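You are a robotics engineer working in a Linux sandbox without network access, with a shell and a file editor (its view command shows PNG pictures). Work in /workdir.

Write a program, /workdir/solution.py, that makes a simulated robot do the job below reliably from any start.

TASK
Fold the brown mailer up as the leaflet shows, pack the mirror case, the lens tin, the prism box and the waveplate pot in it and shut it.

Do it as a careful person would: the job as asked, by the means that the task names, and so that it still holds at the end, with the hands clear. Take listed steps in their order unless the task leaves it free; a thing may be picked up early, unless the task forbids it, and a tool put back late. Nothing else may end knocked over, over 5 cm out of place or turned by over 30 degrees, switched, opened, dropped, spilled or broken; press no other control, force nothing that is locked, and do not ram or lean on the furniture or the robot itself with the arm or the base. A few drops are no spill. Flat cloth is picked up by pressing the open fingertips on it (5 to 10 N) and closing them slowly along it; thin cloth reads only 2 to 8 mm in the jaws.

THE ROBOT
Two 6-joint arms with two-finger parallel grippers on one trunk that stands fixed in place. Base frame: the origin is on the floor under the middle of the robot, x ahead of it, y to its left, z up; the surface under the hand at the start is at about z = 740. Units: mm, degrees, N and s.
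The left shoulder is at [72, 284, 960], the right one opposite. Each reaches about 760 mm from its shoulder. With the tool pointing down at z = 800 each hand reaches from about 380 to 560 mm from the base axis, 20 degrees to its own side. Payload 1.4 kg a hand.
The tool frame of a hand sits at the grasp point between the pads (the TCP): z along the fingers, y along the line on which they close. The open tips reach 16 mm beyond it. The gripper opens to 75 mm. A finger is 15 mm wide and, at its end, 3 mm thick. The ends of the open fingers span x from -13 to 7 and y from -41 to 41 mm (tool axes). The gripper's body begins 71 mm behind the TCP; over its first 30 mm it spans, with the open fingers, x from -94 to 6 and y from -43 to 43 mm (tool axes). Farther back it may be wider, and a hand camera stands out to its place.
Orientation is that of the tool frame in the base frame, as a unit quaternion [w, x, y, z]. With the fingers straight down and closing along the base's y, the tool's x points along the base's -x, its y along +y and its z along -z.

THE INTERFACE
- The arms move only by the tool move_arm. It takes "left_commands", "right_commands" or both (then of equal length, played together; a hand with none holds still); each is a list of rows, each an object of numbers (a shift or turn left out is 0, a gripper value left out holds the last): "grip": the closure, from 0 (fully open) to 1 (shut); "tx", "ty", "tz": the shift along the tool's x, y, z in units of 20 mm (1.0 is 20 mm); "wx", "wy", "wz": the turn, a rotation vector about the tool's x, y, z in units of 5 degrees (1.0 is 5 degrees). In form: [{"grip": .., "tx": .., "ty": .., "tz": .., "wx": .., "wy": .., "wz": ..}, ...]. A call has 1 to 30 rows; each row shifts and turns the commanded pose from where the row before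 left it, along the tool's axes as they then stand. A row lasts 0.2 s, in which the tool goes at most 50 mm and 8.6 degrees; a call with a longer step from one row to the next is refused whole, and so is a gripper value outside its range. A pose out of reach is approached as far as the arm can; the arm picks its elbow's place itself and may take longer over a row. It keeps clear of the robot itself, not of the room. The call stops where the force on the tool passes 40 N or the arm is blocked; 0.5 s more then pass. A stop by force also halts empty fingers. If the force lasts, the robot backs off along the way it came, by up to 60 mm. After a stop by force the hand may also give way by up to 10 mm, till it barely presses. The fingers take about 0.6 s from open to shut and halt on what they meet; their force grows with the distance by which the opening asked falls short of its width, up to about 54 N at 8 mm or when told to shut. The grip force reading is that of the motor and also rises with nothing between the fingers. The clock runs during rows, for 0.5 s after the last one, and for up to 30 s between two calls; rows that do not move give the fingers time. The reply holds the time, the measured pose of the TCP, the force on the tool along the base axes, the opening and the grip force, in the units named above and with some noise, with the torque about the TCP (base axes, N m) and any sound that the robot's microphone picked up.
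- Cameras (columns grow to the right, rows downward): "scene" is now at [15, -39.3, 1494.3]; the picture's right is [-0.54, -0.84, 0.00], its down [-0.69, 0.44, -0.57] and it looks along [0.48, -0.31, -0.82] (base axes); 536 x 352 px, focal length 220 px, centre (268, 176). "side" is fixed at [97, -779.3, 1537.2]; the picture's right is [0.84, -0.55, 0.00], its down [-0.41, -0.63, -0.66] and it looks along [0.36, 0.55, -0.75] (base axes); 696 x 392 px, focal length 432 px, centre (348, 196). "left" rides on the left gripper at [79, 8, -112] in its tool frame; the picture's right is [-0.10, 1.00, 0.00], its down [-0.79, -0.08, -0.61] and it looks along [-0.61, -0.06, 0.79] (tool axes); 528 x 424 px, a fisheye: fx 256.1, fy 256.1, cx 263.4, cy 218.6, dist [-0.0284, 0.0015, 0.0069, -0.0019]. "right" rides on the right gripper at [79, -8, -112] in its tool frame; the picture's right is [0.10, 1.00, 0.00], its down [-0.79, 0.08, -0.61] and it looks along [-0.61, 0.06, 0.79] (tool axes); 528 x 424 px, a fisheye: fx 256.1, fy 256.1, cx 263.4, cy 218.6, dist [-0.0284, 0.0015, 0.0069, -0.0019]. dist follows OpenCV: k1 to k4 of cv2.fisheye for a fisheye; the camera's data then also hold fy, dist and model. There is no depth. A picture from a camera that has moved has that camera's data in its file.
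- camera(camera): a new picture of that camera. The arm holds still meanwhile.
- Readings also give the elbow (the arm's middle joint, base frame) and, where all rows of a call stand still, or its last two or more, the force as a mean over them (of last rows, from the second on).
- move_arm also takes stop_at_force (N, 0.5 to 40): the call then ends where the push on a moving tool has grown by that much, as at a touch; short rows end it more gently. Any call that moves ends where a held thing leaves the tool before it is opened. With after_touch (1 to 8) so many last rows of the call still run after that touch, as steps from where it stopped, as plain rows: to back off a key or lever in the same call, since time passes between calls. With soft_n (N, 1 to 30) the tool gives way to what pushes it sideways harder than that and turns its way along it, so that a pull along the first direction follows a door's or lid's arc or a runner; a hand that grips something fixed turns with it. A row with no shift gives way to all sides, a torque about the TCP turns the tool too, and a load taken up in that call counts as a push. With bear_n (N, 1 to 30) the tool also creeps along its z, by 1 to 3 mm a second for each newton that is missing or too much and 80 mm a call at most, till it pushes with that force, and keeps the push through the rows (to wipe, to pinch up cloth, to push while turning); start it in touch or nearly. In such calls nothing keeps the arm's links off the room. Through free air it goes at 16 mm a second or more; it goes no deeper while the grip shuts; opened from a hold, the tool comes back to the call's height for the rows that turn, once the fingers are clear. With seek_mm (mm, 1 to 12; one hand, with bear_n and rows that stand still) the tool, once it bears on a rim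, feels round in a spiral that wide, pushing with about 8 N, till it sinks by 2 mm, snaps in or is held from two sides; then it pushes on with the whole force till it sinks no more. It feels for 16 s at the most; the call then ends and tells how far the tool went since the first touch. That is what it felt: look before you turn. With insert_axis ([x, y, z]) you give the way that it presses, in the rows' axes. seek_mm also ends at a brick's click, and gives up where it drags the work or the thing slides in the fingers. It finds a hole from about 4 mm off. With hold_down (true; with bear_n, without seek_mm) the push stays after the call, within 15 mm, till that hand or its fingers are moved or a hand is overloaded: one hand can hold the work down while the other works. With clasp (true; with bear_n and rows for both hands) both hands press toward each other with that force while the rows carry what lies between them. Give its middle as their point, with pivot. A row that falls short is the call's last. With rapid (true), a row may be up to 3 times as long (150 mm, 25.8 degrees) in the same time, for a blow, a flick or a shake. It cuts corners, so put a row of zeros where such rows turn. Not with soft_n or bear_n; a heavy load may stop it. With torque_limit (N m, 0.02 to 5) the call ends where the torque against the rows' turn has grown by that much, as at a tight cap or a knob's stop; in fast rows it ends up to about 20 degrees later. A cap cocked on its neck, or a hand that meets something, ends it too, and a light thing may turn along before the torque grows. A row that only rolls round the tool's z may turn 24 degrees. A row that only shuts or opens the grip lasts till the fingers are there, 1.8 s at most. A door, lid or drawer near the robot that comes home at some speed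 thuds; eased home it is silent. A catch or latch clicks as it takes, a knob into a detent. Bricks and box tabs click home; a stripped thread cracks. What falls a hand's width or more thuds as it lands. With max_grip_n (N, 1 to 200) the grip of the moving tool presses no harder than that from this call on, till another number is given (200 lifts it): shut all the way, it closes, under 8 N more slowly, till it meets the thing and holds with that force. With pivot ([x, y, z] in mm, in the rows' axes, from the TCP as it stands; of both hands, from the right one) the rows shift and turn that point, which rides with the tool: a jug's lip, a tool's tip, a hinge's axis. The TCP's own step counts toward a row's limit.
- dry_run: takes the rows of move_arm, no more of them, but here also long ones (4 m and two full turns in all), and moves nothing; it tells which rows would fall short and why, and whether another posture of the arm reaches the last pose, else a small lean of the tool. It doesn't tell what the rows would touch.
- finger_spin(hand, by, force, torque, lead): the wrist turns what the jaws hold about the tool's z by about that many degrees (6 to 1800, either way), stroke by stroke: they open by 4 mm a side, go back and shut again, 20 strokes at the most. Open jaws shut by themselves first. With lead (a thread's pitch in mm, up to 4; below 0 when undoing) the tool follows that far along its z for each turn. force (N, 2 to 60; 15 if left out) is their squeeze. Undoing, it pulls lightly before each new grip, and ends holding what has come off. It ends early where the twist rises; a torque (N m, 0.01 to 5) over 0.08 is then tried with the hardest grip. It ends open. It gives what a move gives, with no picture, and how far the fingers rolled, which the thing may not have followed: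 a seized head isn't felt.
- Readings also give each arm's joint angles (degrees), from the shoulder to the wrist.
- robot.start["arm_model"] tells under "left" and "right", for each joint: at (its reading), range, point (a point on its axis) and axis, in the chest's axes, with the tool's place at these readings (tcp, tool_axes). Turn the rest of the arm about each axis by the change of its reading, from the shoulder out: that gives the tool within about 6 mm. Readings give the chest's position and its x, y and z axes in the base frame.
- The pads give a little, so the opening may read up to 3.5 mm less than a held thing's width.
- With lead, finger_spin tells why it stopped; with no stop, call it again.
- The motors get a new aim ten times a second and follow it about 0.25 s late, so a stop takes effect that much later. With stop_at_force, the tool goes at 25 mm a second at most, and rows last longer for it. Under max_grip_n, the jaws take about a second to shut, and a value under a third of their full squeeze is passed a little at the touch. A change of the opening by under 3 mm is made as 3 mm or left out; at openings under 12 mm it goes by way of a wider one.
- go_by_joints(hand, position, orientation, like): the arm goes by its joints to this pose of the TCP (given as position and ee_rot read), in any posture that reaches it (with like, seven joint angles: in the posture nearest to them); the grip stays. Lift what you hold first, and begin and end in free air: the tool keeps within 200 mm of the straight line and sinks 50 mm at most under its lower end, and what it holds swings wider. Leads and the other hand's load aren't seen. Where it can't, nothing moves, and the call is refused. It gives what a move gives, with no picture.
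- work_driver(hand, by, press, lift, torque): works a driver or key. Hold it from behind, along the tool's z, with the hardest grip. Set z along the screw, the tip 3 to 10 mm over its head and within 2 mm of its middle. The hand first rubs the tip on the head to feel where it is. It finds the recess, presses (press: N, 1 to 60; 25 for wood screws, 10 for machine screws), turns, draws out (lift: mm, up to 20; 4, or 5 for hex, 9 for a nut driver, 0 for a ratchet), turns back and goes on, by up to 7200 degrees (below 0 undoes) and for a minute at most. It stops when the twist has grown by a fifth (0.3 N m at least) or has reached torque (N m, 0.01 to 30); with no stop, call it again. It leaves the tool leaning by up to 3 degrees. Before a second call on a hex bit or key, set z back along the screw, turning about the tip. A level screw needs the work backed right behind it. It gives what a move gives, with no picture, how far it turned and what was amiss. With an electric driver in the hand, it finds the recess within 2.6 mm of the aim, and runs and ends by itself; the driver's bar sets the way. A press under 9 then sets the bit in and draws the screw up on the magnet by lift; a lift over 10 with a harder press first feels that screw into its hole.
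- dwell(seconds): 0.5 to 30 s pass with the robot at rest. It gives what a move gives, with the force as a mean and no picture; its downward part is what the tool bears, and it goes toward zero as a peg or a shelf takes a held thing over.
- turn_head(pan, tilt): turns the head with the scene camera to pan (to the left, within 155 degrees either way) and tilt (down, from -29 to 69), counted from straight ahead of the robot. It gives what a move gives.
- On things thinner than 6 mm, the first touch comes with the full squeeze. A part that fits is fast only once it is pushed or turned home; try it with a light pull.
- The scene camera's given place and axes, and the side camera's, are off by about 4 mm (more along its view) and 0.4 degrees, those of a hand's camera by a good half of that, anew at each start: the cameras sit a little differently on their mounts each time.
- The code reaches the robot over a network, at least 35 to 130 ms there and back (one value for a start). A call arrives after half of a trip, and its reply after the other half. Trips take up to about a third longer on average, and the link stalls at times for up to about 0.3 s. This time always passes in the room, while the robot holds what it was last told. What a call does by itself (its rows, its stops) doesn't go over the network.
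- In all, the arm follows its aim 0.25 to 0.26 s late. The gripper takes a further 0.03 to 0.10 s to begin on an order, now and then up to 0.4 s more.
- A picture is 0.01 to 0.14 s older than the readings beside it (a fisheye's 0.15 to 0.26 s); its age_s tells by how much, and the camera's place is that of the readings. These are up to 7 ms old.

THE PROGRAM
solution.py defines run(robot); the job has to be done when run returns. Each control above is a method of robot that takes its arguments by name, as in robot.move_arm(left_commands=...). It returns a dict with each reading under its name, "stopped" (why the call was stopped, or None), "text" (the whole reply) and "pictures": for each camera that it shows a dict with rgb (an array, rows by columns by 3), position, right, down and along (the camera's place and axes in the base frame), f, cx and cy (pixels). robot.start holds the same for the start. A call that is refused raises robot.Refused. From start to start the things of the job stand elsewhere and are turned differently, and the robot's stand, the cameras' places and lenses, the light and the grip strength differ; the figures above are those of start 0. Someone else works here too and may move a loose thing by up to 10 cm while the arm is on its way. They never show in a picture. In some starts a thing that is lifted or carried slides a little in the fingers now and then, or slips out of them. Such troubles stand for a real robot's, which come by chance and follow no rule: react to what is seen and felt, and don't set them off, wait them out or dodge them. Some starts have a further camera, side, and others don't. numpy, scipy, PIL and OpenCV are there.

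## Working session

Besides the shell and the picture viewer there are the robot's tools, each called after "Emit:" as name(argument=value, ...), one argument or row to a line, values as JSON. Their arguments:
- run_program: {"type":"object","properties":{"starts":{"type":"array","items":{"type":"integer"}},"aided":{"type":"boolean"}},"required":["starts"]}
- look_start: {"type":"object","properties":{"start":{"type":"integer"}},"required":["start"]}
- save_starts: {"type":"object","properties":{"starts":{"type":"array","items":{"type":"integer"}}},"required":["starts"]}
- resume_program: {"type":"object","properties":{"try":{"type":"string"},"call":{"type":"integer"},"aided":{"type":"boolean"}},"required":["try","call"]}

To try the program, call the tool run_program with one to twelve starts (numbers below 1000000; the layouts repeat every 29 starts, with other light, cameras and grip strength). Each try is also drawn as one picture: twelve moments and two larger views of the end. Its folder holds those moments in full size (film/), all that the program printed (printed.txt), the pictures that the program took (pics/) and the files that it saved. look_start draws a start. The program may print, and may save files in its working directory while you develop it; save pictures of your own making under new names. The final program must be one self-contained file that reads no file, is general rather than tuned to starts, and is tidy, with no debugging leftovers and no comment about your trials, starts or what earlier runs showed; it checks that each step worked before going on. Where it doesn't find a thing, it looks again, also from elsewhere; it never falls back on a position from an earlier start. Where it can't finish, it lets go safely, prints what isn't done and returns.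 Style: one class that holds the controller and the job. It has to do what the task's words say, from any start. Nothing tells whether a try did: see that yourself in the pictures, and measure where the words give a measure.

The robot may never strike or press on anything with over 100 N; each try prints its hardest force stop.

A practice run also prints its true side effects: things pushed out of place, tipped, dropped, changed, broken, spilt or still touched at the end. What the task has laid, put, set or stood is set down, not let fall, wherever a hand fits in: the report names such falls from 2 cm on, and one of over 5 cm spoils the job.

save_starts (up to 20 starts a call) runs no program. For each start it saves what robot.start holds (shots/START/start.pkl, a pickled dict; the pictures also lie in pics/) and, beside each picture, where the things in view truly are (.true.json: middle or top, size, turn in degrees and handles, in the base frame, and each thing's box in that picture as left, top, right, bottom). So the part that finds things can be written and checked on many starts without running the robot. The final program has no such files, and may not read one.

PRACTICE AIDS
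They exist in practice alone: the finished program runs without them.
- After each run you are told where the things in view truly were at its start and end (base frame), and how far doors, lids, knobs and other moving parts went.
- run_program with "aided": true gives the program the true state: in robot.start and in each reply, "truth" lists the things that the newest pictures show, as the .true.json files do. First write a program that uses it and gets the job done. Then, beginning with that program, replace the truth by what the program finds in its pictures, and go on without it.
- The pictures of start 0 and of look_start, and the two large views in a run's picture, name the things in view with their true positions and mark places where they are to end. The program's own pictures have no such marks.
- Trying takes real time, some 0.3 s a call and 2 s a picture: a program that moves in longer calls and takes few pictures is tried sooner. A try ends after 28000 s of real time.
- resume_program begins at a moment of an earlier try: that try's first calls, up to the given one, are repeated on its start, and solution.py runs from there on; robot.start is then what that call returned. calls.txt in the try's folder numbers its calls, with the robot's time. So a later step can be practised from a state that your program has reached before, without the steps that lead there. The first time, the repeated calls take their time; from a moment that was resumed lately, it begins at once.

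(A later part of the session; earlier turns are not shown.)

```bash
cd /workdir && cmp solution.py runs/087_start300/solution.py && echo same && wc -l solution.py && ls runs | tail -15 && cat tmp/ends.py && cat tmp/fin.py | head -60
```

```text
same
1818 solution.py
086_start220
086_start221
086_start222
086_start223
086_start224
087_start300
087_start301
087_start302
087_start303
087_start304
087_start305
087_start306
087_start307
087_start308
087_start309
exec(open('/workdir/tmp/lib.py').read())
a,b=[],[]
for run in sorted(glob.glob(f'/workdir/runs/{sys.argv[1]}_*')):
    fs=sorted(glob.glob(run+'/pics/*_left.png'),key=lambda f:int(os.path.basename(f).split('_')[0]))
    for f,o in ((fs[-2],a),(fs[-1],b)):
        im=bright(cv2.imread(f)[...,::-1]).copy(); cv2.putText(im,run[-3:],(8,40),0,1.3,(255,255,0),3); o.append(im)
sheet(a[:5]+b[:5]+a[5:]+b[5:],5,330)
"""python3 tmp/fin.py RUN : final true angles, mishaps, risks"""
exec(open('/workdir/tmp/lib.py').read())
for run in sorted(glob.glob(f'/workdir/runs/{sys.argv[1]}_*')):
    L=load(run); T=L[-1]['T']; t=open(run+'/notes.txt').read()
    print(os.path.basename(run)[4:],' '.join('%s=%.0f'%(v,T['brown mailer '+k]['now']) for k,v in SHORT.items() if 'brown mailer '+k in T and v in('LID','TK','LW','RW','LT','RT','LI','RI')),'tilt',T['brown mailer']['tilt'])
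    for l in t.split('\n'):
        if re.search('MISHAP|RETRY|ABORT|blocked|slipped|risk|no view',l) or ('>>' in l and 'click' not in l and 'left the tool' not in l): print('     ',l[:170])
```

Emit:
run_program(
  starts=[310,311,312,313,314,315,316,317,318,319],
)

```text
start 310: the program ran to its end; ended at 985 s after 467 calls; force stops 0; side effects: none; picture: runs/088_start310/film.png
truly, at the start (base frame, mm): brown mailer middle [364.0, -62.0, 741.0], turned -54.0 degrees; mirror case middle [394.0, 328.0, 749.0], turned 173.0 degrees; brown mailer inside top [367.0, -60.0, 743.0], turned -54.0 degrees; lens tin middle [286.0, 230.0, 749.0], turned -67.0 degrees; prism box middle [385.0, -384.0, 749.0], turned 19.0 degrees; waveplate pot middle [467.0, -535.0, 749.0], turned 10.0 degrees; brown mailer left outer wall middle [281.0, 51.0, 741.0], turned to 0.0 degrees (shut 90.0, open 0.0); brown mailer left wall top middle [261.0, 79.0, 741.0], turned to 0.0 degrees (shut 90.0, open 0.0); brown mailer left inner wall middle [240.0, 106.0, 741.0], turned to 0.0 degrees (shut 90.0, open 0.0); brown mailer left front ear middle [206.0, -11.0, 741.0], turned to -0.0 degrees (shut 90.0, open 0.0); brown mailer left back ear middle [362.0, 104.0, 741.0], turned to 0.0 degrees (shut 90.0, open 0.0); brown mailer right front ear middle [365.0, -228.0, 741.0], turned to -0.0 degrees (shut 90.0, open 0.0); brown mailer front wall middle [285.0, -120.0, 741.0], turned to 0.0 degrees (shut 90.0, open 0.0); brown mailer back wall middle [443.0, -4.0, 741.0], turned to -0.0 degrees (shut 90.0, open 0.0); brown mailer right outer wall middle [447.0, -175.0, 741.0], turned to 0.0 degrees (shut 90.0, open 0.0); brown mailer right wall top middle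 [467.0, -203.0, 741.0], turned to 0.0 degrees (shut 90.0, open 0.0)
truly, at the end (base frame, mm): brown mailer middle [382.0, -1.0, 742.0], turned -91.0 degrees; mirror case middle [419.0, -33.0, 752.0], turned 179.0 degrees; brown mailer inside top [386.0, -1.0, 743.0], turned -91.0 degrees; lens tin middle [424.0, 27.0, 752.0], turned -12.0 degrees; prism box middle [363.0, 32.0, 752.0], turned 1.0 degrees; waveplate pot middle [357.0, -30.0, 752.0], turned 39.0 degrees; brown mailer right wall top middle [381.0, -106.0, 804.0], turned to 94.9 degrees (shut 90.0, open 0.0); brown mailer left wall top middle [384.0, 104.0, 804.0], turned to 92.9 degrees (shut 90.0, open 0.0); brown mailer right front ear middle [344.0, -106.0, 772.0], turned to 89.6 degrees (shut 90.0, open 0.0); brown mailer left front ear middle [347.0, 104.0, 772.0], turned to 89.6 degrees (shut 90.0, open 0.0); brown mailer right outer wall middle [381.0, -110.0, 773.0], turned to 89.6 degrees (shut 90.0, open 0.0); brown mailer left outer wall middle [384.0, 107.0, 773.0], turned to 89.6 degrees (shut 90.0, open 0.0); brown mailer right inner wall middle [381.0, -103.0, 773.0], turned to 85.4 degrees (shut 90.0, open 0.0); brown mailer left inner wall middle [383.0, 100.0, 773.0], turned to 86.4 degrees (shut 90.0, open 0.0)
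truly, parts that move: brown mailer left outer wall turns from 90 (shut) to 0 (open) degrees: 0 at the start, 0 to 89.9 on the way, 89.6 at the end; brown mailer left wall top turns from 90 (shut) to 0 (open) degrees: 0 at the start, -1.2 to 98.2 on the way, 92.9 at the end; brown mailer left inner wall turns from 90 (shut) to 0 (open) degrees: 0 at the start, -1.2 to 108.6 on the way, 86.4 at the end; brown mailer left front ear turns from 90 (shut) to 0 (open) degrees: -0 at the start, -23.5 to 153.4 on the way, 89.6 at the end; brown mailer left back ear turns from 90 (shut) to 0 (open) degrees: 0 at the start, -23 to 146.3 on the way, 89.6 at the end; brown mailer right front ear turns from 90 (shut) to 0 (open) degrees: -0 at the start, -23.5 to 151.2 on the way, 89.6 at the end; brown mailer front wall turns from 90 (shut) to 0 (open) degrees: 0 at the start, -0.1 to 144.9 on the way, 89.2 at the end; brown mailer back wall turns from 90 (shut) to 0 (open) degrees: -0 at the start, -0 to 145.9 on the way, 91.2 at the end
The mailer is folded, packed and shut.

start 311: the program ran to its end; ended at 1032 s after 498 calls; force stops 0; side effects: none; picture: runs/088_start311/film.png
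truly, at the start (base frame, mm): brown mailer middle [408.0, -152.0, 741.0], turned -72.0 degrees; mirror case middle [411.0, 222.0, 749.0], turned 22.0 degrees; brown mailer inside top [412.0, -151.0, 743.0], turned -72.0 degrees; lens tin middle [597.0, 184.0, 749.0], turned 139.0 degrees; prism box middle [395.0, -542.0, 749.0], turned -140.0 degrees; waveplate pot middle [651.0, -539.0, 749.0], turned 104.0 degrees; brown mailer left inner wall middle [345.0, 48.0, 741.0], turned to 0.0 degrees (shut 90.0, open 0.0); brown mailer left wall top middle [356.0, 15.0, 741.0], turned to 0.0 degrees (shut 90.0, open 0.0); brown mailer left front ear middle [275.0, -52.0, 741.0], turned to -0.0 degrees (shut 90.0, open 0.0); brown mailer left outer wall middle [366.0, -18.0, 741.0], turned to 0.0 degrees (shut 90.0, open 0.0); brown mailer left back ear middle [460.0, 6.0, 741.0], turned to 0.0 degrees (shut 90.0, open 0.0); brown mailer front wall middle [315.0, -181.0, 741.0], turned to 0.0 degrees (shut 90.0, open 0.0); brown mailer back wall middle [502.0, -122.0, 741.0], turned to -0.0 degrees (shut 90.0, open 0.0); brown mailer left lid wing middle [559.0, 22.0, 741.0], turned to 0.0 degrees (shut 90.0, open 0.0); brown mailer right front ear middle [357.0, -310.0, 741.0], turned to -0.0 degrees (shut 90.0, open 0.0); brown mailer lid middle [594.0, -93.0, 741.0], turned to 0.0 degrees (shut 90.0, open 0.0)
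truly, at the end (base frame, mm): brown mailer middle [387.0, 0.0, 741.0], turned -89.0 degrees; mirror case middle [423.0, -29.0, 752.0], turned 0.0 degrees; brown mailer inside top [391.0, 0.0, 743.0], turned -89.0 degrees; lens tin middle [426.0, 31.0, 752.0], turned 152.0 degrees; prism box middle [365.0, 34.0, 752.0], turned -179.0 degrees; waveplate pot middle [363.0, -30.0, 752.0], turned 125.0 degrees; brown mailer left wall top middle [385.0, 105.0, 804.0], turned to 94.7 degrees (shut 90.0, open 0.0); brown mailer right wall top middle [388.0, -105.0, 804.0], turned to 93.0 degrees (shut 90.0, open 0.0); brown mailer left front ear middle [348.0, 105.0, 772.0], turned to 89.6 degrees (shut 90.0, open 0.0); brown mailer right front ear middle [351.0, -105.0, 772.0], turned to 89.6 degrees (shut 90.0, open 0.0); brown mailer left outer wall middle [385.0, 109.0, 773.0], turned to 89.6 degrees (shut 90.0, open 0.0); brown mailer right outer wall middle [388.0, -108.0, 773.0], turned to 89.6 degrees (shut 90.0, open 0.0); brown mailer left inner wall middle [385.0, 102.0, 773.0], turned to 84.6 degrees (shut 90.0, open 0.0)
truly, parts that move: brown mailer left inner wall turns from 90 (shut) to 0 (open) degrees: 0 at the start, -1.6 to 104.3 on the way, 84.6 at the end; brown mailer left wall top turns from 90 (shut) to 0 (open) degrees: 0 at the start, -1.6 to 98.2 on the way, 94.7 at the end; brown mailer left front ear turns from 90 (shut) to 0 (open) degrees: -0 at the start, -22.3 to 152.2 on the way, 89.6 at the end; brown mailer left outer wall turns from 90 (shut) to 0 (open) degrees: 0 at the start, 0 to 89.8 on the way, 89.6 at the end; brown mailer left back ear turns from 90 (shut) to 0 (open) degrees: 0 at the start, -20.4 to 144.5 on the way, 89.6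 at the end; brown mailer front wall turns from 90 (shut) to 0 (open) degrees: 0 at the start, -0.1 to 144.4 on the way, 89.2 at the end; brown mailer back wall turns from 90 (shut) to 0 (open) degrees: -0 at the start, -0 to 144.9 on the way, 91.2 at the end; brown mailer left lid wing turns from 90 (shut) to 0 (open) degrees: 0 at the start, -0.1 to 172 on the way, 94.3 at the end
The mailer is folded, packed and shut.

start 312: the program ran to its end; ended at 1024 s after 507 calls; force stops 0; side effects: none; picture: runs/088_start312/film.png
truly, at the start (base frame, mm): brown mailer middle [316.0, -25.0, 741.0], turned -111.0 degrees; mirror case middle [516.0, 312.0, 749.0], turned -170.0 degrees; brown mailer inside top [320.0, -27.0, 743.0], turned -111.0 degrees; lens tin middle [295.0, 350.0, 749.0], turned -177.0 degrees; prism box middle [328.0, -357.0, 749.0], turned -18.0 degrees; waveplate pot middle [496.0, -341.0, 749.0], turned 6.0 degrees; brown mailer right outer wall middle [266.0, -156.0, 741.0], turned to 0.0 degrees (shut 90.0, open 0.0); brown mailer right back ear middle [359.0, -186.0, 741.0], turned to 0.0 degrees (shut 90.0, open 0.0); brown mailer right wall top middle [254.0, -189.0, 741.0], turned to 0.0 degrees (shut 90.0, open 0.0); brown mailer right inner wall middle [242.0, -221.0, 741.0], turned to 0.0 degrees (shut 90.0, open 0.0); brown mailer back wall middle [408.0, -60.0, 741.0], turned to -0.0 degrees (shut 90.0, open 0.0); brown mailer right front ear middle [178.0, -117.0, 741.0], turned to -0.0 degrees (shut 90.0, open 0.0); brown mailer left front ear middle [274.0, 135.0, 741.0], turned to -0.0 degrees (shut 90.0, open 0.0); brown mailer right lid wing middle [456.0, -208.0, 741.0], turned to 0.0 degrees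 (shut 90.0, open 0.0); brown mailer front wall middle [225.0, 10.0, 741.0], turned to 0.0 degrees (shut 90.0, open 0.0); brown mailer lid middle [498.0, -95.0, 741.0], turned to -0.0 degrees (shut 90.0, open 0.0)
truly, at the end (base frame, mm): brown mailer middle [381.0, -2.0, 741.0], turned -89.0 degrees; mirror case middle [417.0, -31.0, 752.0], turned -179.0 degrees; brown mailer inside top [385.0, -1.0, 743.0], turned -89.0 degrees; lens tin middle [418.0, 29.0, 752.0], turned 111.0 degrees; prism box middle [361.0, 31.0, 752.0], turned 2.0 degrees; waveplate pot middle [360.0, -32.0, 752.0], turned 12.0 degrees; brown mailer left wall top middle [380.0, 104.0, 805.0], turned to 82.5 degrees (shut 90.0, open 0.0); brown mailer right wall top middle [383.0, -107.0, 805.0], turned to 88.7 degrees (shut 90.0, open 0.0); brown mailer right front ear middle [346.0, -107.0, 772.0], turned to 89.6 degrees (shut 90.0, open 0.0); brown mailer left front ear middle [343.0, 103.0, 772.0], turned to 89.6 degrees (shut 90.0, open 0.0); brown mailer right outer wall middle [383.0, -110.0, 773.0], turned to 89.6 degrees (shut 90.0, open 0.0); brown mailer left outer wall middle [380.0, 107.0, 773.0], turned to 89.6 degrees (shut 90.0, open 0.0); brown mailer left inner wall middle [380.0, 100.0, 774.0], turned to 96.8 degrees (shut 90.0, open 0.0)
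truly, parts that move: brown mailer right outer wall turns from 90 (shut) to 0 (open) degrees: 0 at the start, 0 to 90 on the way, 89.6 at the end; brown mailer right back ear turns from 90 (shut) to 0 (open) degrees: 0 at the start, -22.5 to 143.9 on the way, 89.6 at the end; brown mailer right wall top turns from 90 (shut) to 0 (open) degrees: 0 at the start, -1 to 98.2 on the way, 88.7 at the end; brown mailer right inner wall turns from 90 (shut) to 0 (open) degrees: 0 at the start, -1 to 110.5 on the way, 90.6 at the end; brown mailer back wall turns from 90 (shut) to 0 (open) degrees: -0 at the start, -0 to 145.7 on the way, 91.2 at the end; brown mailer right front ear turns from 90 (shut) to 0 (open) degrees: -0 at the start, -22.8 to 150.2 on the way, 89.6 at the end; brown mailer left front ear turns from 90 (shut) to 0 (open) degrees: -0 at the start, -22.8 to 150.5 on the way, 89.6 at the end; brown mailer right lid wing turns from 90 (shut) to 0 (open) degrees: 0 at the start, 0 to 172 on the way, 94.1 at the end
The mailer is folded, packed and shut.

start 313: the program ran to its end; ended at 1033 s after 506 calls; force stops 0; side effects: none; picture: runs/088_start313/film.png
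truly, at the start (base frame, mm): brown mailer middle [448.0, 58.0, 741.0], turned 31.0 degrees; mirror case middle [552.0, 350.0, 749.0], turned 63.0 degrees; brown mailer inside top [446.0, 62.0, 743.0], turned 31.0 degrees; lens tin middle [345.0, 480.0, 749.0], turned -150.0 degrees; prism box middle [295.0, -247.0, 749.0], turned -58.0 degrees; waveplate pot middle [410.0, -393.0, 749.0], turned -176.0 degrees; brown mailer left wall top middle [298.0, -31.0, 741.0], turned to 0.0 degrees (shut 90.0, open 0.0); brown mailer left front ear middle [381.0, -94.0, 741.0], turned to -0.0 degrees (shut 90.0, open 0.0); brown mailer left inner wall middle [268.0, -48.0, 741.0], turned to 0.0 degrees (shut 90.0, open 0.0); brown mailer left outer wall middle [328.0, -13.0, 741.0], turned to 0.0 degrees (shut 90.0, open 0.0); brown mailer left back ear middle [283.0, 73.0, 741.0], turned to 0.0 degrees (shut 90.0, open 0.0); brown mailer front wall middle [498.0, -26.0, 741.0], turned to 0.0 degrees (shut 90.0, open 0.0); brown mailer back wall middle [398.0, 143.0, 741.0], turned to -0.0 degrees (shut 90.0, open 0.0); brown mailer tuck flap middle [302.0, 306.0, 741.0], turned to -0.0 degrees (shut 90.0, open 0.0); brown mailer left lid wing middle [245.0, 166.0, 741.0], turned to 0.0 degrees (shut 90.0, open 0.0); brown mailer lid middle [349.0, 226.0, 741.0], turned to 0.0 degrees (shut 90.0, open 0.0)
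truly, at the end (base frame, mm): brown mailer middle [378.0, 2.0, 741.0], turned -90.0 degrees; mirror case middle [414.0, -30.0, 752.0], turned 89.0 degrees; brown mailer inside top [382.0, 2.0, 743.0], turned -90.0 degrees; lens tin middle [419.0, 31.0, 752.0], turned 177.0 degrees; prism box middle [359.0, 36.0, 752.0], turned 0.0 degrees; waveplate pot middle [356.0, -28.0, 752.0], turned -161.0 degrees; brown mailer left wall top middle [378.0, 107.0, 805.0], turned to 89.5 degrees (shut 90.0, open 0.0); brown mailer left front ear middle [341.0, 107.0, 772.0], turned to 89.6 degrees (shut 90.0, open 0.0); brown mailer right wall top middle [378.0, -103.0, 804.0], turned to 93.7 degrees (shut 90.0, open 0.0); brown mailer right front ear middle [341.0, -103.0, 772.0], turned to 89.6 degrees (shut 90.0, open 0.0); brown mailer left outer wall middle [378.0, 111.0, 773.0], turned to 89.6 degrees (shut 90.0, open 0.0); brown mailer right outer wall middle [378.0, -106.0, 773.0], turned to 89.6 degrees (shut 90.0, open 0.0); brown mailer left inner wall middle [378.0, 103.0, 774.0], turned to 89.8 degrees (shut 90.0, open 0.0); brown mailer left lid wing middle [378.0, 97.0, 779.0], turned to 94.9 degrees (shut 90.0, open 0.0)
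truly, parts that move: brown mailer left wall top turns from 90 (shut) to 0 (open) degrees: 0 at the start, 0 to 98.2 on the way, 89.5 at the end; brown mailer left front ear turns from 90 (shut) to 0 (open) degrees: -0 at the start, -22.3 to 151 on the way, 89.6 at the end; brown mailer left inner wall turns from 90 (shut) to 0 (open) degrees: 0 at the start, 0 to 106 on the way, 89.8 at the end; brown mailer left outer wall turns from 90 (shut) to 0 (open) degrees: 0 at the start, 0 to 90 on the way, 89.6 at the end; brown mailer left back ear turns from 90 (shut) to 0 (open) degrees: 0 at the start, -21.5 to 147.8 on the way, 89.6 at the end; brown mailer front wall turns from 90 (shut) to 0 (open) degrees: 0 at the start, 0 to 144.4 on the way, 89.2 at the end; brown mailer back wall turns from 90 (shut) to 0 (open) degrees: -0 at the start, -0 to 145.3 on the way, 91.2 at the end; brown mailer tuck flap turns from 90 (shut) to 0 (open) degrees: -0 at the start, -0.5 to 122.1 on the way, 88.8 at the end
Trying to clear the table: the prism box is not in the fingers
The mailer is folded, packed and shut.

start 314: the program ran to its end; ended at 1046 s after 533 calls; force stops 0; side effects: none; picture: runs/088_start314/film.png
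truly, at the start (base frame, mm): brown mailer middle [378.0, -29.0, 741.0], turned -79.0 degrees; mirror case middle [577.0, 299.0, 749.0], turned -42.0 degrees; brown mailer inside top [382.0, -28.0, 743.0], turned -79.0 degrees; lens tin middle [486.0, 336.0, 749.0], turned 67.0 degrees; prism box middle [292.0, -280.0, 749.0], turned 128.0 degrees; waveplate pot middle [483.0, -475.0, 749.0], turned -160.0 degrees; brown mailer left outer wall middle [351.0, 108.0, 741.0], turned to 0.0 degrees (shut 90.0, open 0.0); brown mailer left wall top middle [345.0, 143.0, 741.0], turned to 0.0 degrees (shut 90.0, open 0.0); brown mailer left front ear middle [257.0, 85.0, 741.0], turned to -0.0 degrees (shut 90.0, open 0.0); brown mailer left inner wall middle [338.0, 176.0, 741.0], turned to 0.0 degrees (shut 90.0, open 0.0); brown mailer left back ear middle [447.0, 122.0, 741.0], turned to 0.0 degrees (shut 90.0, open 0.0); brown mailer front wall middle [282.0, -48.0, 741.0], turned to 0.0 degrees (shut 90.0, open 0.0); brown mailer right front ear middle [308.0, -180.0, 741.0], turned to -0.0 degrees (shut 90.0, open 0.0); brown mailer back wall middle [474.0, -11.0, 741.0], turned to 0.0 degrees (shut 90.0, open 0.0); brown mailer right outer wall middle [404.0, -167.0, 741.0], turned to 0.0 degrees (shut 90.0, open 0.0); brown mailer right wall top middle [411.0, -201.0, 741.0], turned to 0.0 degrees (shut 90.0, open 0.0)
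truly, at the end (base frame, mm): brown mailer middle [377.0, 0.0, 741.0], turned -91.0 degrees; mirror case middle [412.0, -33.0, 752.0], turned -2.0 degrees; brown mailer inside top [381.0, 0.0, 743.0], turned -91.0 degrees; lens tin middle [415.0, 28.0, 752.0], turned 60.0 degrees; waveplate pot middle [352.0, -30.0, 752.0], turned -138.0 degrees; brown mailer left wall top middle [378.0, 106.0, 805.0], turned to 90.1 degrees (shut 90.0, open 0.0); brown mailer right wall top middle [376.0, -105.0, 805.0], turned to 89.0 degrees (shut 90.0, open 0.0); brown mailer left front ear middle [341.0, 106.0, 772.0], turned to 89.6 degrees (shut 90.0, open 0.0); brown mailer right front ear middle [339.0, -104.0, 772.0], turned to 89.6 degrees (shut 90.0, open 0.0); brown mailer left outer wall middle [378.0, 109.0, 773.0], turned to 89.6 degrees (shut 90.0, open 0.0); brown mailer right outer wall middle [376.0, -108.0, 773.0], turned to 89.6 degrees (shut 90.0, open 0.0); brown mailer left inner wall middle [378.0, 102.0, 773.0], turned to 89.3 degrees (shut 90.0, open 0.0); brown mailer right inner wall middle [376.0, -101.0, 774.0], turned to 90.3 degrees (shut 90.0, open 0.0); brown mailer left lid wing middle [378.0, 96.0, 779.0], turned to 94.3 degrees (shut 90.0, open 0.0)
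truly, parts that move: brown mailer left outer wall turns from 90 (shut) to 0 (open) degrees: 0 at the start, 0 to 89.9 on the way, 89.6 at the end; brown mailer left wall top turns from 90 (shut) to 0 (open) degrees: 0 at the start, -1.2 to 98.2 on the way, 90.1 at the end; brown mailer left front ear turns from 90 (shut) to 0 (open) degrees: -0 at the start, -18.7 to 149.6 on the way, 89.6 at the end; brown mailer left inner wall turns from 90 (shut) to 0 (open) degrees: 0 at the start, -1.2 to 109 on the way, 89.3 at the end; brown mailer left back ear turns from 90 (shut) to 0 (open) degrees: 0 at the start, -23.6 to 147.1 on the way, 89.6 at the end; brown mailer front wall turns from 90 (shut) to 0 (open) degrees: 0 at the start, -0.8 to 143.1 on the way, 89.2 at the end; brown mailer right front ear turns from 90 (shut) to 0 (open) degrees: -0 at the start, -18.7 to 154.7 on the way, 89.6 at the end; brown mailer back wall turns from 90 (shut) to 0 (open) degrees: 0 at the start, 0 to 146.1 on the way, 91.2 at the end
Trying to clear the table: the lens tin is not in the fingers
The mailer is folded, packed and shut.

start 315: the program ran to its end; ended at 1030 s after 512 calls; force stops 0; side effects: none; picture: runs/088_start315/film.png
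truly, at the start (base frame, mm): brown mailer middle [340.0, 10.0, 741.0], turned -69.0 degrees; mirror case middle [288.0, 370.0, 749.0], turned 77.0 degrees; brown mailer inside top [344.0, 12.0, 743.0], turned -69.0 degrees; lens tin middle [450.0, 324.0, 749.0], turned 115.0 degrees; prism box middle [605.0, -294.0, 749.0], turned 49.0 degrees; waveplate pot middle [494.0, -263.0, 749.0], turned -96.0 degrees; brown mailer left back ear middle [383.0, 171.0, 741.0], turned to 0.0 degrees (shut 90.0, open 0.0); brown mailer left wall top middle [278.0, 174.0, 741.0], turned to 0.0 degrees (shut 90.0, open 0.0); brown mailer left outer wall middle [290.0, 141.0, 741.0], turned to 0.0 degrees (shut 90.0, open 0.0); brown mailer left inner wall middle [266.0, 206.0, 741.0], turned to 0.0 degrees (shut 90.0, open 0.0); brown mailer left lid wing middle [480.0, 193.0, 741.0], turned to 0.0 degrees (shut 90.0, open 0.0); brown mailer back wall middle [432.0, 46.0, 741.0], turned to -0.0 degrees (shut 90.0, open 0.0); brown mailer left front ear middle [202.0, 102.0, 741.0], turned to -0.0 degrees (shut 90.0, open 0.0); brown mailer lid middle [522.0, 80.0, 741.0], turned to -0.0 degrees (shut 90.0, open 0.0); brown mailer front wall middle [249.0, -24.0, 741.0], turned to 0.0 degrees (shut 90.0, open 0.0); brown mailer tuck flap middle [609.0, 113.0, 741.0], turned to -0.0 degrees (shut 90.0, open 0.0)
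truly, at the end (base frame, mm): brown mailer middle [385.0, 1.0, 741.0], turned -91.0 degrees; mirror case middle [423.0, -32.0, 752.0], turned -1.0 degrees; brown mailer inside top [389.0, 1.0, 743.0], turned -91.0 degrees; lens tin middle [426.0, 29.0, 752.0], turned 110.0 degrees; prism box middle [366.0, 36.0, 752.0], turned -1.0 degrees; brown mailer right wall top middle [383.0, -104.0, 804.0], turned to 93.4 degrees (shut 90.0, open 0.0); brown mailer left wall top middle [388.0, 106.0, 804.0], turned to 93.0 degrees (shut 90.0, open 0.0); brown mailer left front ear middle [351.0, 107.0, 772.0], turned to 89.6 degrees (shut 90.0, open 0.0); brown mailer right outer wall middle [383.0, -108.0, 773.0], turned to 89.6 degrees (shut 90.0, open 0.0); brown mailer left outer wall middle [388.0, 109.0, 773.0], turned to 89.6 degrees (shut 90.0, open 0.0); brown mailer right inner wall middle [383.0, -101.0, 773.0], turned to 86.0 degrees (shut 90.0, open 0.0)
truly, parts that move: brown mailer left back ear turns from 90 (shut) to 0 (open) degrees: 0 at the start, -24.9 to 147.4 on the way, 89.6 at the end; brown mailer left wall top turns from 90 (shut) to 0 (open) degrees: 0 at the start, -1.2 to 98.2 on the way, 93 at the end; brown mailer left outer wall turns from 90 (shut) to 0 (open) degrees: 0 at the start, 0 to 90.4 on the way, 89.6 at the end; brown mailer left inner wall turns from 90 (shut) to 0 (open) degrees: 0 at the start, -1.2 to 110.4 on the way, 86.3 at the end; brown mailer left lid wing turns from 90 (shut) to 0 (open) degrees: 0 at the start, -0.2 to 172 on the way, 94.4 at the end; brown mailer back wall turns from 90 (shut) to 0 (open) degrees: -0 at the start, -0 to 146.5 on the way, 91.2 at the end; brown mailer left front ear turns from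 90 (shut) to 0 (open) degrees: -0 at the start, -24.1 to 153.7 on the way, 89.6 at the end; brown mailer lid turns from 90 (shut) to 0 (open) degrees: -0 at the start, -38.9 to 90.9 on the way, 90.9 at the end
The mailer is folded, packed and shut.

start 316: the program ran to its end; ended at 1074 s after 535 calls; force stops 0; side effects: none; picture: runs/088_start316/film.png
truly, at the start (base frame, mm): brown mailer middle [506.0, 82.0, 741.0], turned 118.0 degrees; mirror case middle [376.0, 374.0, 749.0], turned -70.0 degrees; brown mailer inside top [503.0, 80.0, 743.0], turned 118.0 degrees; lens tin middle [481.0, 453.0, 749.0], turned -53.0 degrees; prism box middle [437.0, -319.0, 749.0], turned 86.0 degrees; waveplate pot middle [306.0, -301.0, 749.0], turned 42.0 degrees; brown mailer tuck flap middle [253.0, -54.0, 741.0], turned to -0.0 degrees (shut 90.0, open 0.0); brown mailer lid middle [335.0, -10.0, 741.0], turned to 0.0 degrees (shut 90.0, open 0.0); brown mailer right lid wing middle [277.0, 96.0, 741.0], turned to 0.0 degrees (shut 90.0, open 0.0); brown mailer right back ear middle [358.0, 155.0, 741.0], turned to 0.0 degrees (shut 90.0, open 0.0); brown mailer left lid wing middle [390.0, -117.0, 741.0], turned to 0.0 degrees (shut 90.0, open 0.0); brown mailer right wall top middle [424.0, 236.0, 741.0], turned to 0.0 degrees (shut 90.0, open 0.0); brown mailer right outer wall middle [440.0, 205.0, 741.0], turned to 0.0 degrees (shut 90.0, open 0.0); brown mailer right inner wall middle [408.0, 266.0, 741.0], turned to 0.0 degrees (shut 90.0, open 0.0); brown mailer back wall middle [420.0, 35.0, 741.0], turned to -0.0 degrees (shut 90.0, open 0.0); brown mailer left back ear middle [485.0, -83.0, 741.0], turned to 0.0 degrees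 (shut 90.0, open 0.0)
truly, at the end (base frame, mm): brown mailer middle [381.0, 4.0, 741.0], turned -90.0 degrees; mirror case middle [420.0, -27.0, 752.0], turned -89.0 degrees; brown mailer inside top [385.0, 4.0, 743.0], turned -90.0 degrees; lens tin middle [420.0, 33.0, 752.0], turned -73.0 degrees; brown mailer left wall top middle [381.0, 109.0, 804.0], turned to 92.6 degrees (shut 90.0, open 0.0); brown mailer left front ear middle [344.0, 109.0, 772.0], turned to 89.6 degrees (shut 90.0, open 0.0); brown mailer right wall top middle [382.0, -101.0, 805.0], turned to 86.1 degrees (shut 90.0, open 0.0); brown mailer left outer wall middle [381.0, 112.0, 773.0], turned to 89.6 degrees (shut 90.0, open 0.0); brown mailer right front ear middle [345.0, -101.0, 772.0], turned to 89.6 degrees (shut 90.0, open 0.0); brown mailer left inner wall middle [381.0, 105.0, 773.0], turned to 86.7 degrees (shut 90.0, open 0.0); brown mailer right outer wall middle [382.0, -105.0, 773.0], turned to 89.6 degrees (shut 90.0, open 0.0); brown mailer left lid wing middle [380.0, 99.0, 779.0], turned to 94.9 degrees (shut 90.0, open 0.0)
truly, parts that move: brown mailer tuck flap turns from 90 (shut) to 0 (open) degrees: -0 at the start, -1.1 to 116.3 on the way, 88.7 at the end; brown mailer lid turns from 90 (shut) to 0 (open) degrees: 0 at the start, -37.2 to 90.9 on the way, 90.9 at the end; brown mailer right lid wing turns from 90 (shut) to 0 (open) degrees: 0 at the start, -0.2 to 172 on the way, 94.4 at the end; brown mailer right back ear turns from 90 (shut) to 0 (open) degrees: 0 at the start, -20.6 to 145.5 on the way, 89.6 at the end; brown mailer left lid wing turns from 90 (shut) to 0 (open) degrees: 0 at the start, -0.3 to 172 on the way, 94.9 at the end; brown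 mailer right wall top turns from 90 (shut) to 0 (open) degrees: 0 at the start, 0 to 98.2 on the way, 86.1 at the end; brown mailer right outer wall turns from 90 (shut) to 0 (open) degrees: 0 at the start, 0 to 90 on the way, 89.6 at the end; brown mailer right inner wall turns from 90 (shut) to 0 (open) degrees: 0 at the start, 0 to 109.9 on the way, 93.2 at the end
Trying to pack the prism box: the prism box is not in the fingers
The mailer is folded, packed and shut.

start 317: the program ran to its end; ended at 986 s after 471 calls; force stops 0; side effects: none; picture: runs/088_start317/film.png
truly, at the start (base frame, mm): brown mailer middle [431.0, -84.0, 741.0], turned -39.0 degrees; mirror case middle [404.0, 252.0, 749.0], turned 142.0 degrees; brown mailer inside top [434.0, -81.0, 743.0], turned -39.0 degrees; lens tin middle [423.0, 336.0, 749.0], turned -94.0 degrees; prism box middle [482.0, -510.0, 749.0], turned 10.0 degrees; waveplate pot middle [481.0, -423.0, 749.0], turned -95.0 degrees; brown mailer left inner wall middle [270.0, 49.0, 741.0], turned to 0.0 degrees (shut 90.0, open 0.0); brown mailer left wall top middle [296.0, 27.0, 741.0], turned to 0.0 degrees (shut 90.0, open 0.0); brown mailer left outer wall middle [323.0, 5.0, 741.0], turned to 0.0 degrees (shut 90.0, open 0.0); brown mailer front wall middle [369.0, -160.0, 741.0], turned to 0.0 degrees (shut 90.0, open 0.0); brown mailer left front ear middle [266.0, -73.0, 741.0], turned to -0.0 degrees (shut 90.0, open 0.0); brown mailer left back ear middle [389.0, 76.0, 741.0], turned to 0.0 degrees (shut 90.0, open 0.0); brown mailer right front ear middle [474.0, -244.0, 741.0], turned to -0.0 degrees (shut 90.0, open 0.0); brown mailer left lid wing middle [463.0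, 144.0, 741.0], turned to 0.0 degrees (shut 90.0, open 0.0); brown mailer back wall middle [494.0, -8.0, 741.0], turned to -0.0 degrees (shut 90.0, open 0.0); brown mailer right outer wall middle [539.0, -173.0, 741.0], turned to 0.0 degrees (shut 90.0, open 0.0)
truly, at the end (base frame, mm): brown mailer middle [376.0, 11.0, 741.0], turned -93.0 degrees; mirror case middle [410.0, -22.0, 752.0], turned 177.0 degrees; brown mailer inside top [380.0, 10.0, 743.0], turned -93.0 degrees; lens tin middle [417.0, 38.0, 752.0], turned -104.0 degrees; prism box middle [356.0, 45.0, 752.0], turned -2.0 degrees; waveplate pot middle [350.0, -17.0, 752.0], turned -82.0 degrees; brown mailer left wall top middle [381.0, 116.0, 804.0], turned to 94.8 degrees (shut 90.0, open 0.0); brown mailer left front ear middle [344.0, 117.0, 772.0], turned to 89.6 degrees (shut 90.0, open 0.0); brown mailer left outer wall middle [381.0, 119.0, 773.0], turned to 89.6 degrees (shut 90.0, open 0.0); brown mailer right wall top middle [370.0, -94.0, 804.0], turned to 93.0 degrees (shut 90.0, open 0.0); brown mailer left inner wall middle [381.0, 112.0, 773.0], turned to 84.6 degrees (shut 90.0, open 0.0); brown mailer left lid wing middle [380.0, 105.0, 779.0], turned to 95.1 degrees (shut 90.0, open 0.0); brown mailer right front ear middle [333.0, -93.0, 772.0], turned to 89.6 degrees (shut 90.0, open 0.0)
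truly, parts that move: brown mailer left inner wall turns from 90 (shut) to 0 (open) degrees: 0 at the start, 0 to 105.3 on the way, 84.6 at the end; brown mailer left wall top turns from 90 (shut) to 0 (open) degrees: 0 at the start, 0 to 97.7 on the way, 94.8 at the end; brown mailer left outer wall turns from 90 (shut) to 0 (open) degrees: 0 at the start, 0 to 90.4 on the way, 89.6 at the end; brown mailer front wall turns from 90 (shut) to 0 (open) degrees: 0 at the start, 0 to 145.3 on the way, 89.2 at the end; brown mailer left front ear turns from 90 (shut) to 0 (open) degrees: -0 at the start, -24.8 to 153.6 on the way, 89.6 at the end; brown mailer left back ear turns from 90 (shut) to 0 (open) degrees: 0 at the start, -22.2 to 148.9 on the way, 89.6 at the end; brown mailer right front ear turns from 90 (shut) to 0 (open) degrees: -0 at the start, -24.8 to 153.6 on the way, 89.6 at the end; brown mailer left lid wing turns from 90 (shut) to 0 (open) degrees: 0 at the start, 0 to 172 on the way, 95.1 at the end
The mailer is folded, packed and shut.

start 318: the program ran to its end; ended at 1069 s after 547 calls; force stops 0; side effects: none; picture: runs/088_start318/film.png
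truly, at the start (base frame, mm): brown mailer middle [432.0, 90.0, 741.0], turned 177.0 degrees; mirror case middle [341.0, 302.0, 749.0], turned -98.0 degrees; brown mailer inside top [432.0, 86.0, 743.0], turned 177.0 degrees; lens tin middle [565.0, 286.0, 749.0], turned -96.0 degrees; prism box middle [264.0, -184.0, 749.0], turned 167.0 degrees; waveplate pot middle [387.0, -358.0, 749.0], turned -106.0 degrees; brown mailer right lid wing middle [302.0, -99.0, 741.0], turned to 0.0 degrees (shut 90.0, open 0.0); brown mailer right front ear middle [303.0, 194.0, 741.0], turned to -0.0 degrees (shut 90.0, open 0.0); brown mailer right back ear middle [293.0, 1.0, 741.0], turned to 0.0 degrees (shut 90.0, open 0.0); brown mailer lid middle [422.0, -104.0, 741.0], turned to 0.0 degrees (shut 90.0, open 0.0); brown mailer front wall middle [437.0, 188.0, 741.0], turned to 0.0 degrees (shut 90.0, open 0.0); brown mailer right outer wall middle [292.0, 98.0, 741.0], turned to -0.0 degrees (shut 90.0, open 0.0); brown mailer back wall middle [427.0, -8.0, 741.0], turned to -0.0 degrees (shut 90.0, open 0.0); brown mailer right wall top middle [258.0, 100.0, 741.0], turned to -0.0 degrees (shut 90.0, open 0.0); brown mailer tuck flap middle [417.0, -196.0, 741.0], turned to -0.0 degrees (shut 90.0, open 0.0); brown mailer right inner wall middle [223.0, 101.0, 741.0], turned to -0.0 degrees (shut 90.0, open 0.0)
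truly, at the end (base frame, mm): brown mailer middle [383.0, 0.0, 742.0], turned -90.0 degrees; mirror case middle [420.0, -33.0, 752.0], turned -88.0 degrees; brown mailer inside top [387.0, 0.0, 743.0], turned -90.0 degrees; lens tin middle [420.0, 29.0, 752.0], turned -96.0 degrees; prism box middle [364.0, 33.0, 752.0], turned -180.0 degrees; waveplate pot middle [361.0, -29.0, 752.0], turned -98.0 degrees; brown mailer left wall top middle [382.0, 105.0, 804.0], turned to 93.5 degrees (shut 90.0, open 0.0); brown mailer right wall top middle [383.0, -105.0, 804.0], turned to 94.9 degrees (shut 90.0, open 0.0); brown mailer left front ear middle [345.0, 105.0, 772.0], turned to 89.6 degrees (shut 90.0, open 0.0); brown mailer right front ear middle [346.0, -105.0, 772.0], turned to 89.6 degrees (shut 90.0, open 0.0); brown mailer left outer wall middle [382.0, 108.0, 773.0], turned to 89.6 degrees (shut 90.0, open 0.0); brown mailer right outer wall middle [383.0, -109.0, 773.0], turned to 89.6 degrees (shut 90.0, open 0.0)
truly, parts that move: brown mailer right lid wing turns from 90 (shut) to 0 (open) degrees: 0 at the start, 0 to 172 on the way, 94.8 at the end; brown mailer right front ear turns from 90 (shut) to 0 (open) degrees: -0 at the start, -19 to 150.9 on the way, 89.6 at the end; brown mailer right back ear turns from 90 (shut) to 0 (open) degrees: 0 at the start, -20.6 to 148.8 on the way, 89.6 at the end; brown mailer lid turns from 90 (shut) to 0 (open) degrees: 0 at the start, -39.7 to 90.9 on the way, 90.8 at the end; brown mailer front wall turns from 90 (shut) to 0 (open) degrees: 0 at the start, 0 to 143.2 on the way, 89.2 at the end; brown mailer right outer wall turns from 90 (shut) to 0 (open) degrees: -0 at the start, -0 to 89.9 on the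 way, 89.6 at the end; brown mailer back wall turns from 90 (shut) to 0 (open) degrees: -0 at the start, -0 to 145 on the way, 91.2 at the end; brown mailer right wall top turns from 90 (shut) to 0 (open) degrees: -0 at the start, -1.6 to 98.2 on the way, 94.9 at the end
Trying to pack the mirror case: the mirror case is not in the fingers
The mailer is folded, packed and shut.

start 319: the program ran to its end; ended at 1027 s after 498 calls; force stops 1, the hardest at 40 N; side effects: none; picture: runs/088_start319/film.png
truly, at the start (base frame, mm): brown mailer middle [538.0, -261.0, 741.0], turned 85.0 degrees; mirror case middle [512.0, 135.0, 749.0], turned -21.0 degrees; brown mailer inside top [534.0, -261.0, 743.0], turned 85.0 degrees; lens tin middle [360.0, 123.0, 749.0], turned -129.0 degrees; prism box middle [263.0, -500.0, 749.0], turned 87.0 degrees; waveplate pot middle [402.0, -554.0, 749.0], turned -146.0 degrees; brown mailer left lid wing middle [331.0, -363.0, 741.0], turned to 0.0 degrees (shut 90.0, open 0.0); brown mailer lid middle [344.0, -243.0, 741.0], turned to 0.0 degrees (shut 90.0, open 0.0); brown mailer tuck flap middle [252.0, -234.0, 741.0], turned to -0.0 degrees (shut 90.0, open 0.0); brown mailer right lid wing middle [354.0, -122.0, 741.0], turned to 0.0 degrees (shut 90.0, open 0.0); brown mailer left back ear middle [429.0, -386.0, 741.0], turned to 0.0 degrees (shut 90.0, open 0.0); brown mailer back wall middle [440.0, -252.0, 741.0], turned to -0.0 degrees (shut 90.0, open 0.0); brown mailer right back ear middle [454.0, -118.0, 741.0], turned to 0.0 degrees (shut 90.0, open 0.0); brown mailer left outer wall middle [524.0, -401.0, 741.0], turned to 0.0 degrees (shut 90.0, open 0.0); brown mailer left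 wall top middle [521.0, -435.0, 741.0], turned to 0.0 degrees (shut 90.0, open 0.0); brown mailer left inner wall middle [518.0, -469.0, 741.0], turned to 0.0 degrees (shut 90.0, open 0.0)
truly, at the end (base frame, mm): brown mailer middle [377.0, -1.0, 741.0], turned -90.0 degrees; brown mailer inside top [381.0, -1.0, 743.0], turned -90.0 degrees; lens tin middle [417.0, 29.0, 752.0], turned -100.0 degrees; prism box middle [359.0, 31.0, 752.0], turned -179.0 degrees; waveplate pot middle [352.0, -34.0, 752.0], turned -109.0 degrees; brown mailer right wall top middle [377.0, -106.0, 804.0], turned to 93.8 degrees (shut 90.0, open 0.0); brown mailer left wall top middle [378.0, 104.0, 805.0], turned to 83.2 degrees (shut 90.0, open 0.0); brown mailer right front ear middle [340.0, -106.0, 772.0], turned to 89.6 degrees (shut 90.0, open 0.0); brown mailer left front ear middle [341.0, 104.0, 772.0], turned to 89.6 degrees (shut 90.0, open 0.0); brown mailer right outer wall middle [377.0, -109.0, 773.0], turned to 89.6 degrees (shut 90.0, open 0.0); brown mailer left outer wall middle [378.0, 108.0, 773.0], turned to 89.6 degrees (shut 90.0, open 0.0); brown mailer right inner wall middle [377.0, -102.0, 773.0], turned to 85.5 degrees (shut 90.0, open 0.0); brown mailer left inner wall middle [378.0, 101.0, 774.0], turned to 96.1 degrees (shut 90.0, open 0.0)
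truly, parts that move: brown mailer left lid wing turns from 90 (shut) to 0 (open) degrees: 0 at the start, 0 to 172 on the way, 94 at the end; brown mailer lid turns from 90 (shut) to 0 (open) degrees: 0 at the start, -38.4 to 90.9 on the way, 90.9 at the end; brown mailer tuck flap turns from 90 (shut) to 0 (open) degrees: -0 at the start, -0.7 to 118.9 on the way, 88.8 at the end; brown mailer right lid wing turns from 90 (shut) to 0 (open) degrees: 0 at the start, 0 to 172 on the way, 94.2 at the end; brown mailer left back ear turns from 90 (shut) to 0 (open) degrees: 0 at the start, -21.5 to 145 on the way, 89.6 at the end; brown mailer back wall turns from 90 (shut) to 0 (open) degrees: -0 at the start, -0 to 145.3 on the way, 91.2 at the end; brown mailer right back ear turns from 90 (shut) to 0 (open) degrees: 0 at the start, -21.5 to 145 on the way, 89.6 at the end; brown mailer left outer wall turns from 90 (shut) to 0 (open) degrees: 0 at the start, 0 to 89.9 on the way, 89.6 at the end
Trying to lay the blank out: stopped in row 30 (left hand): the force on the tool passed its limit at 40 N (the readings are from after the stop); the commanded pose is now the measured one
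The mailer is folded, packed and shut.
```

```bash
cd /workdir && cmp solution.py runs/088_start310/solution.py && echo same; python3 tmp/ends.py 088; ls runs/088_start319; cat runs/088_start319/printed.txt
```

```text
same
calls.txt
film
film.png
pics
printed.txt
solution.py
Trying to lay the blank out: stopped in row 30 (left hand): the force on the tool passed its limit at 40 N (the readings are from after the stop); the commanded pose is now the measured one
The mailer is folded, packed and shut.
```

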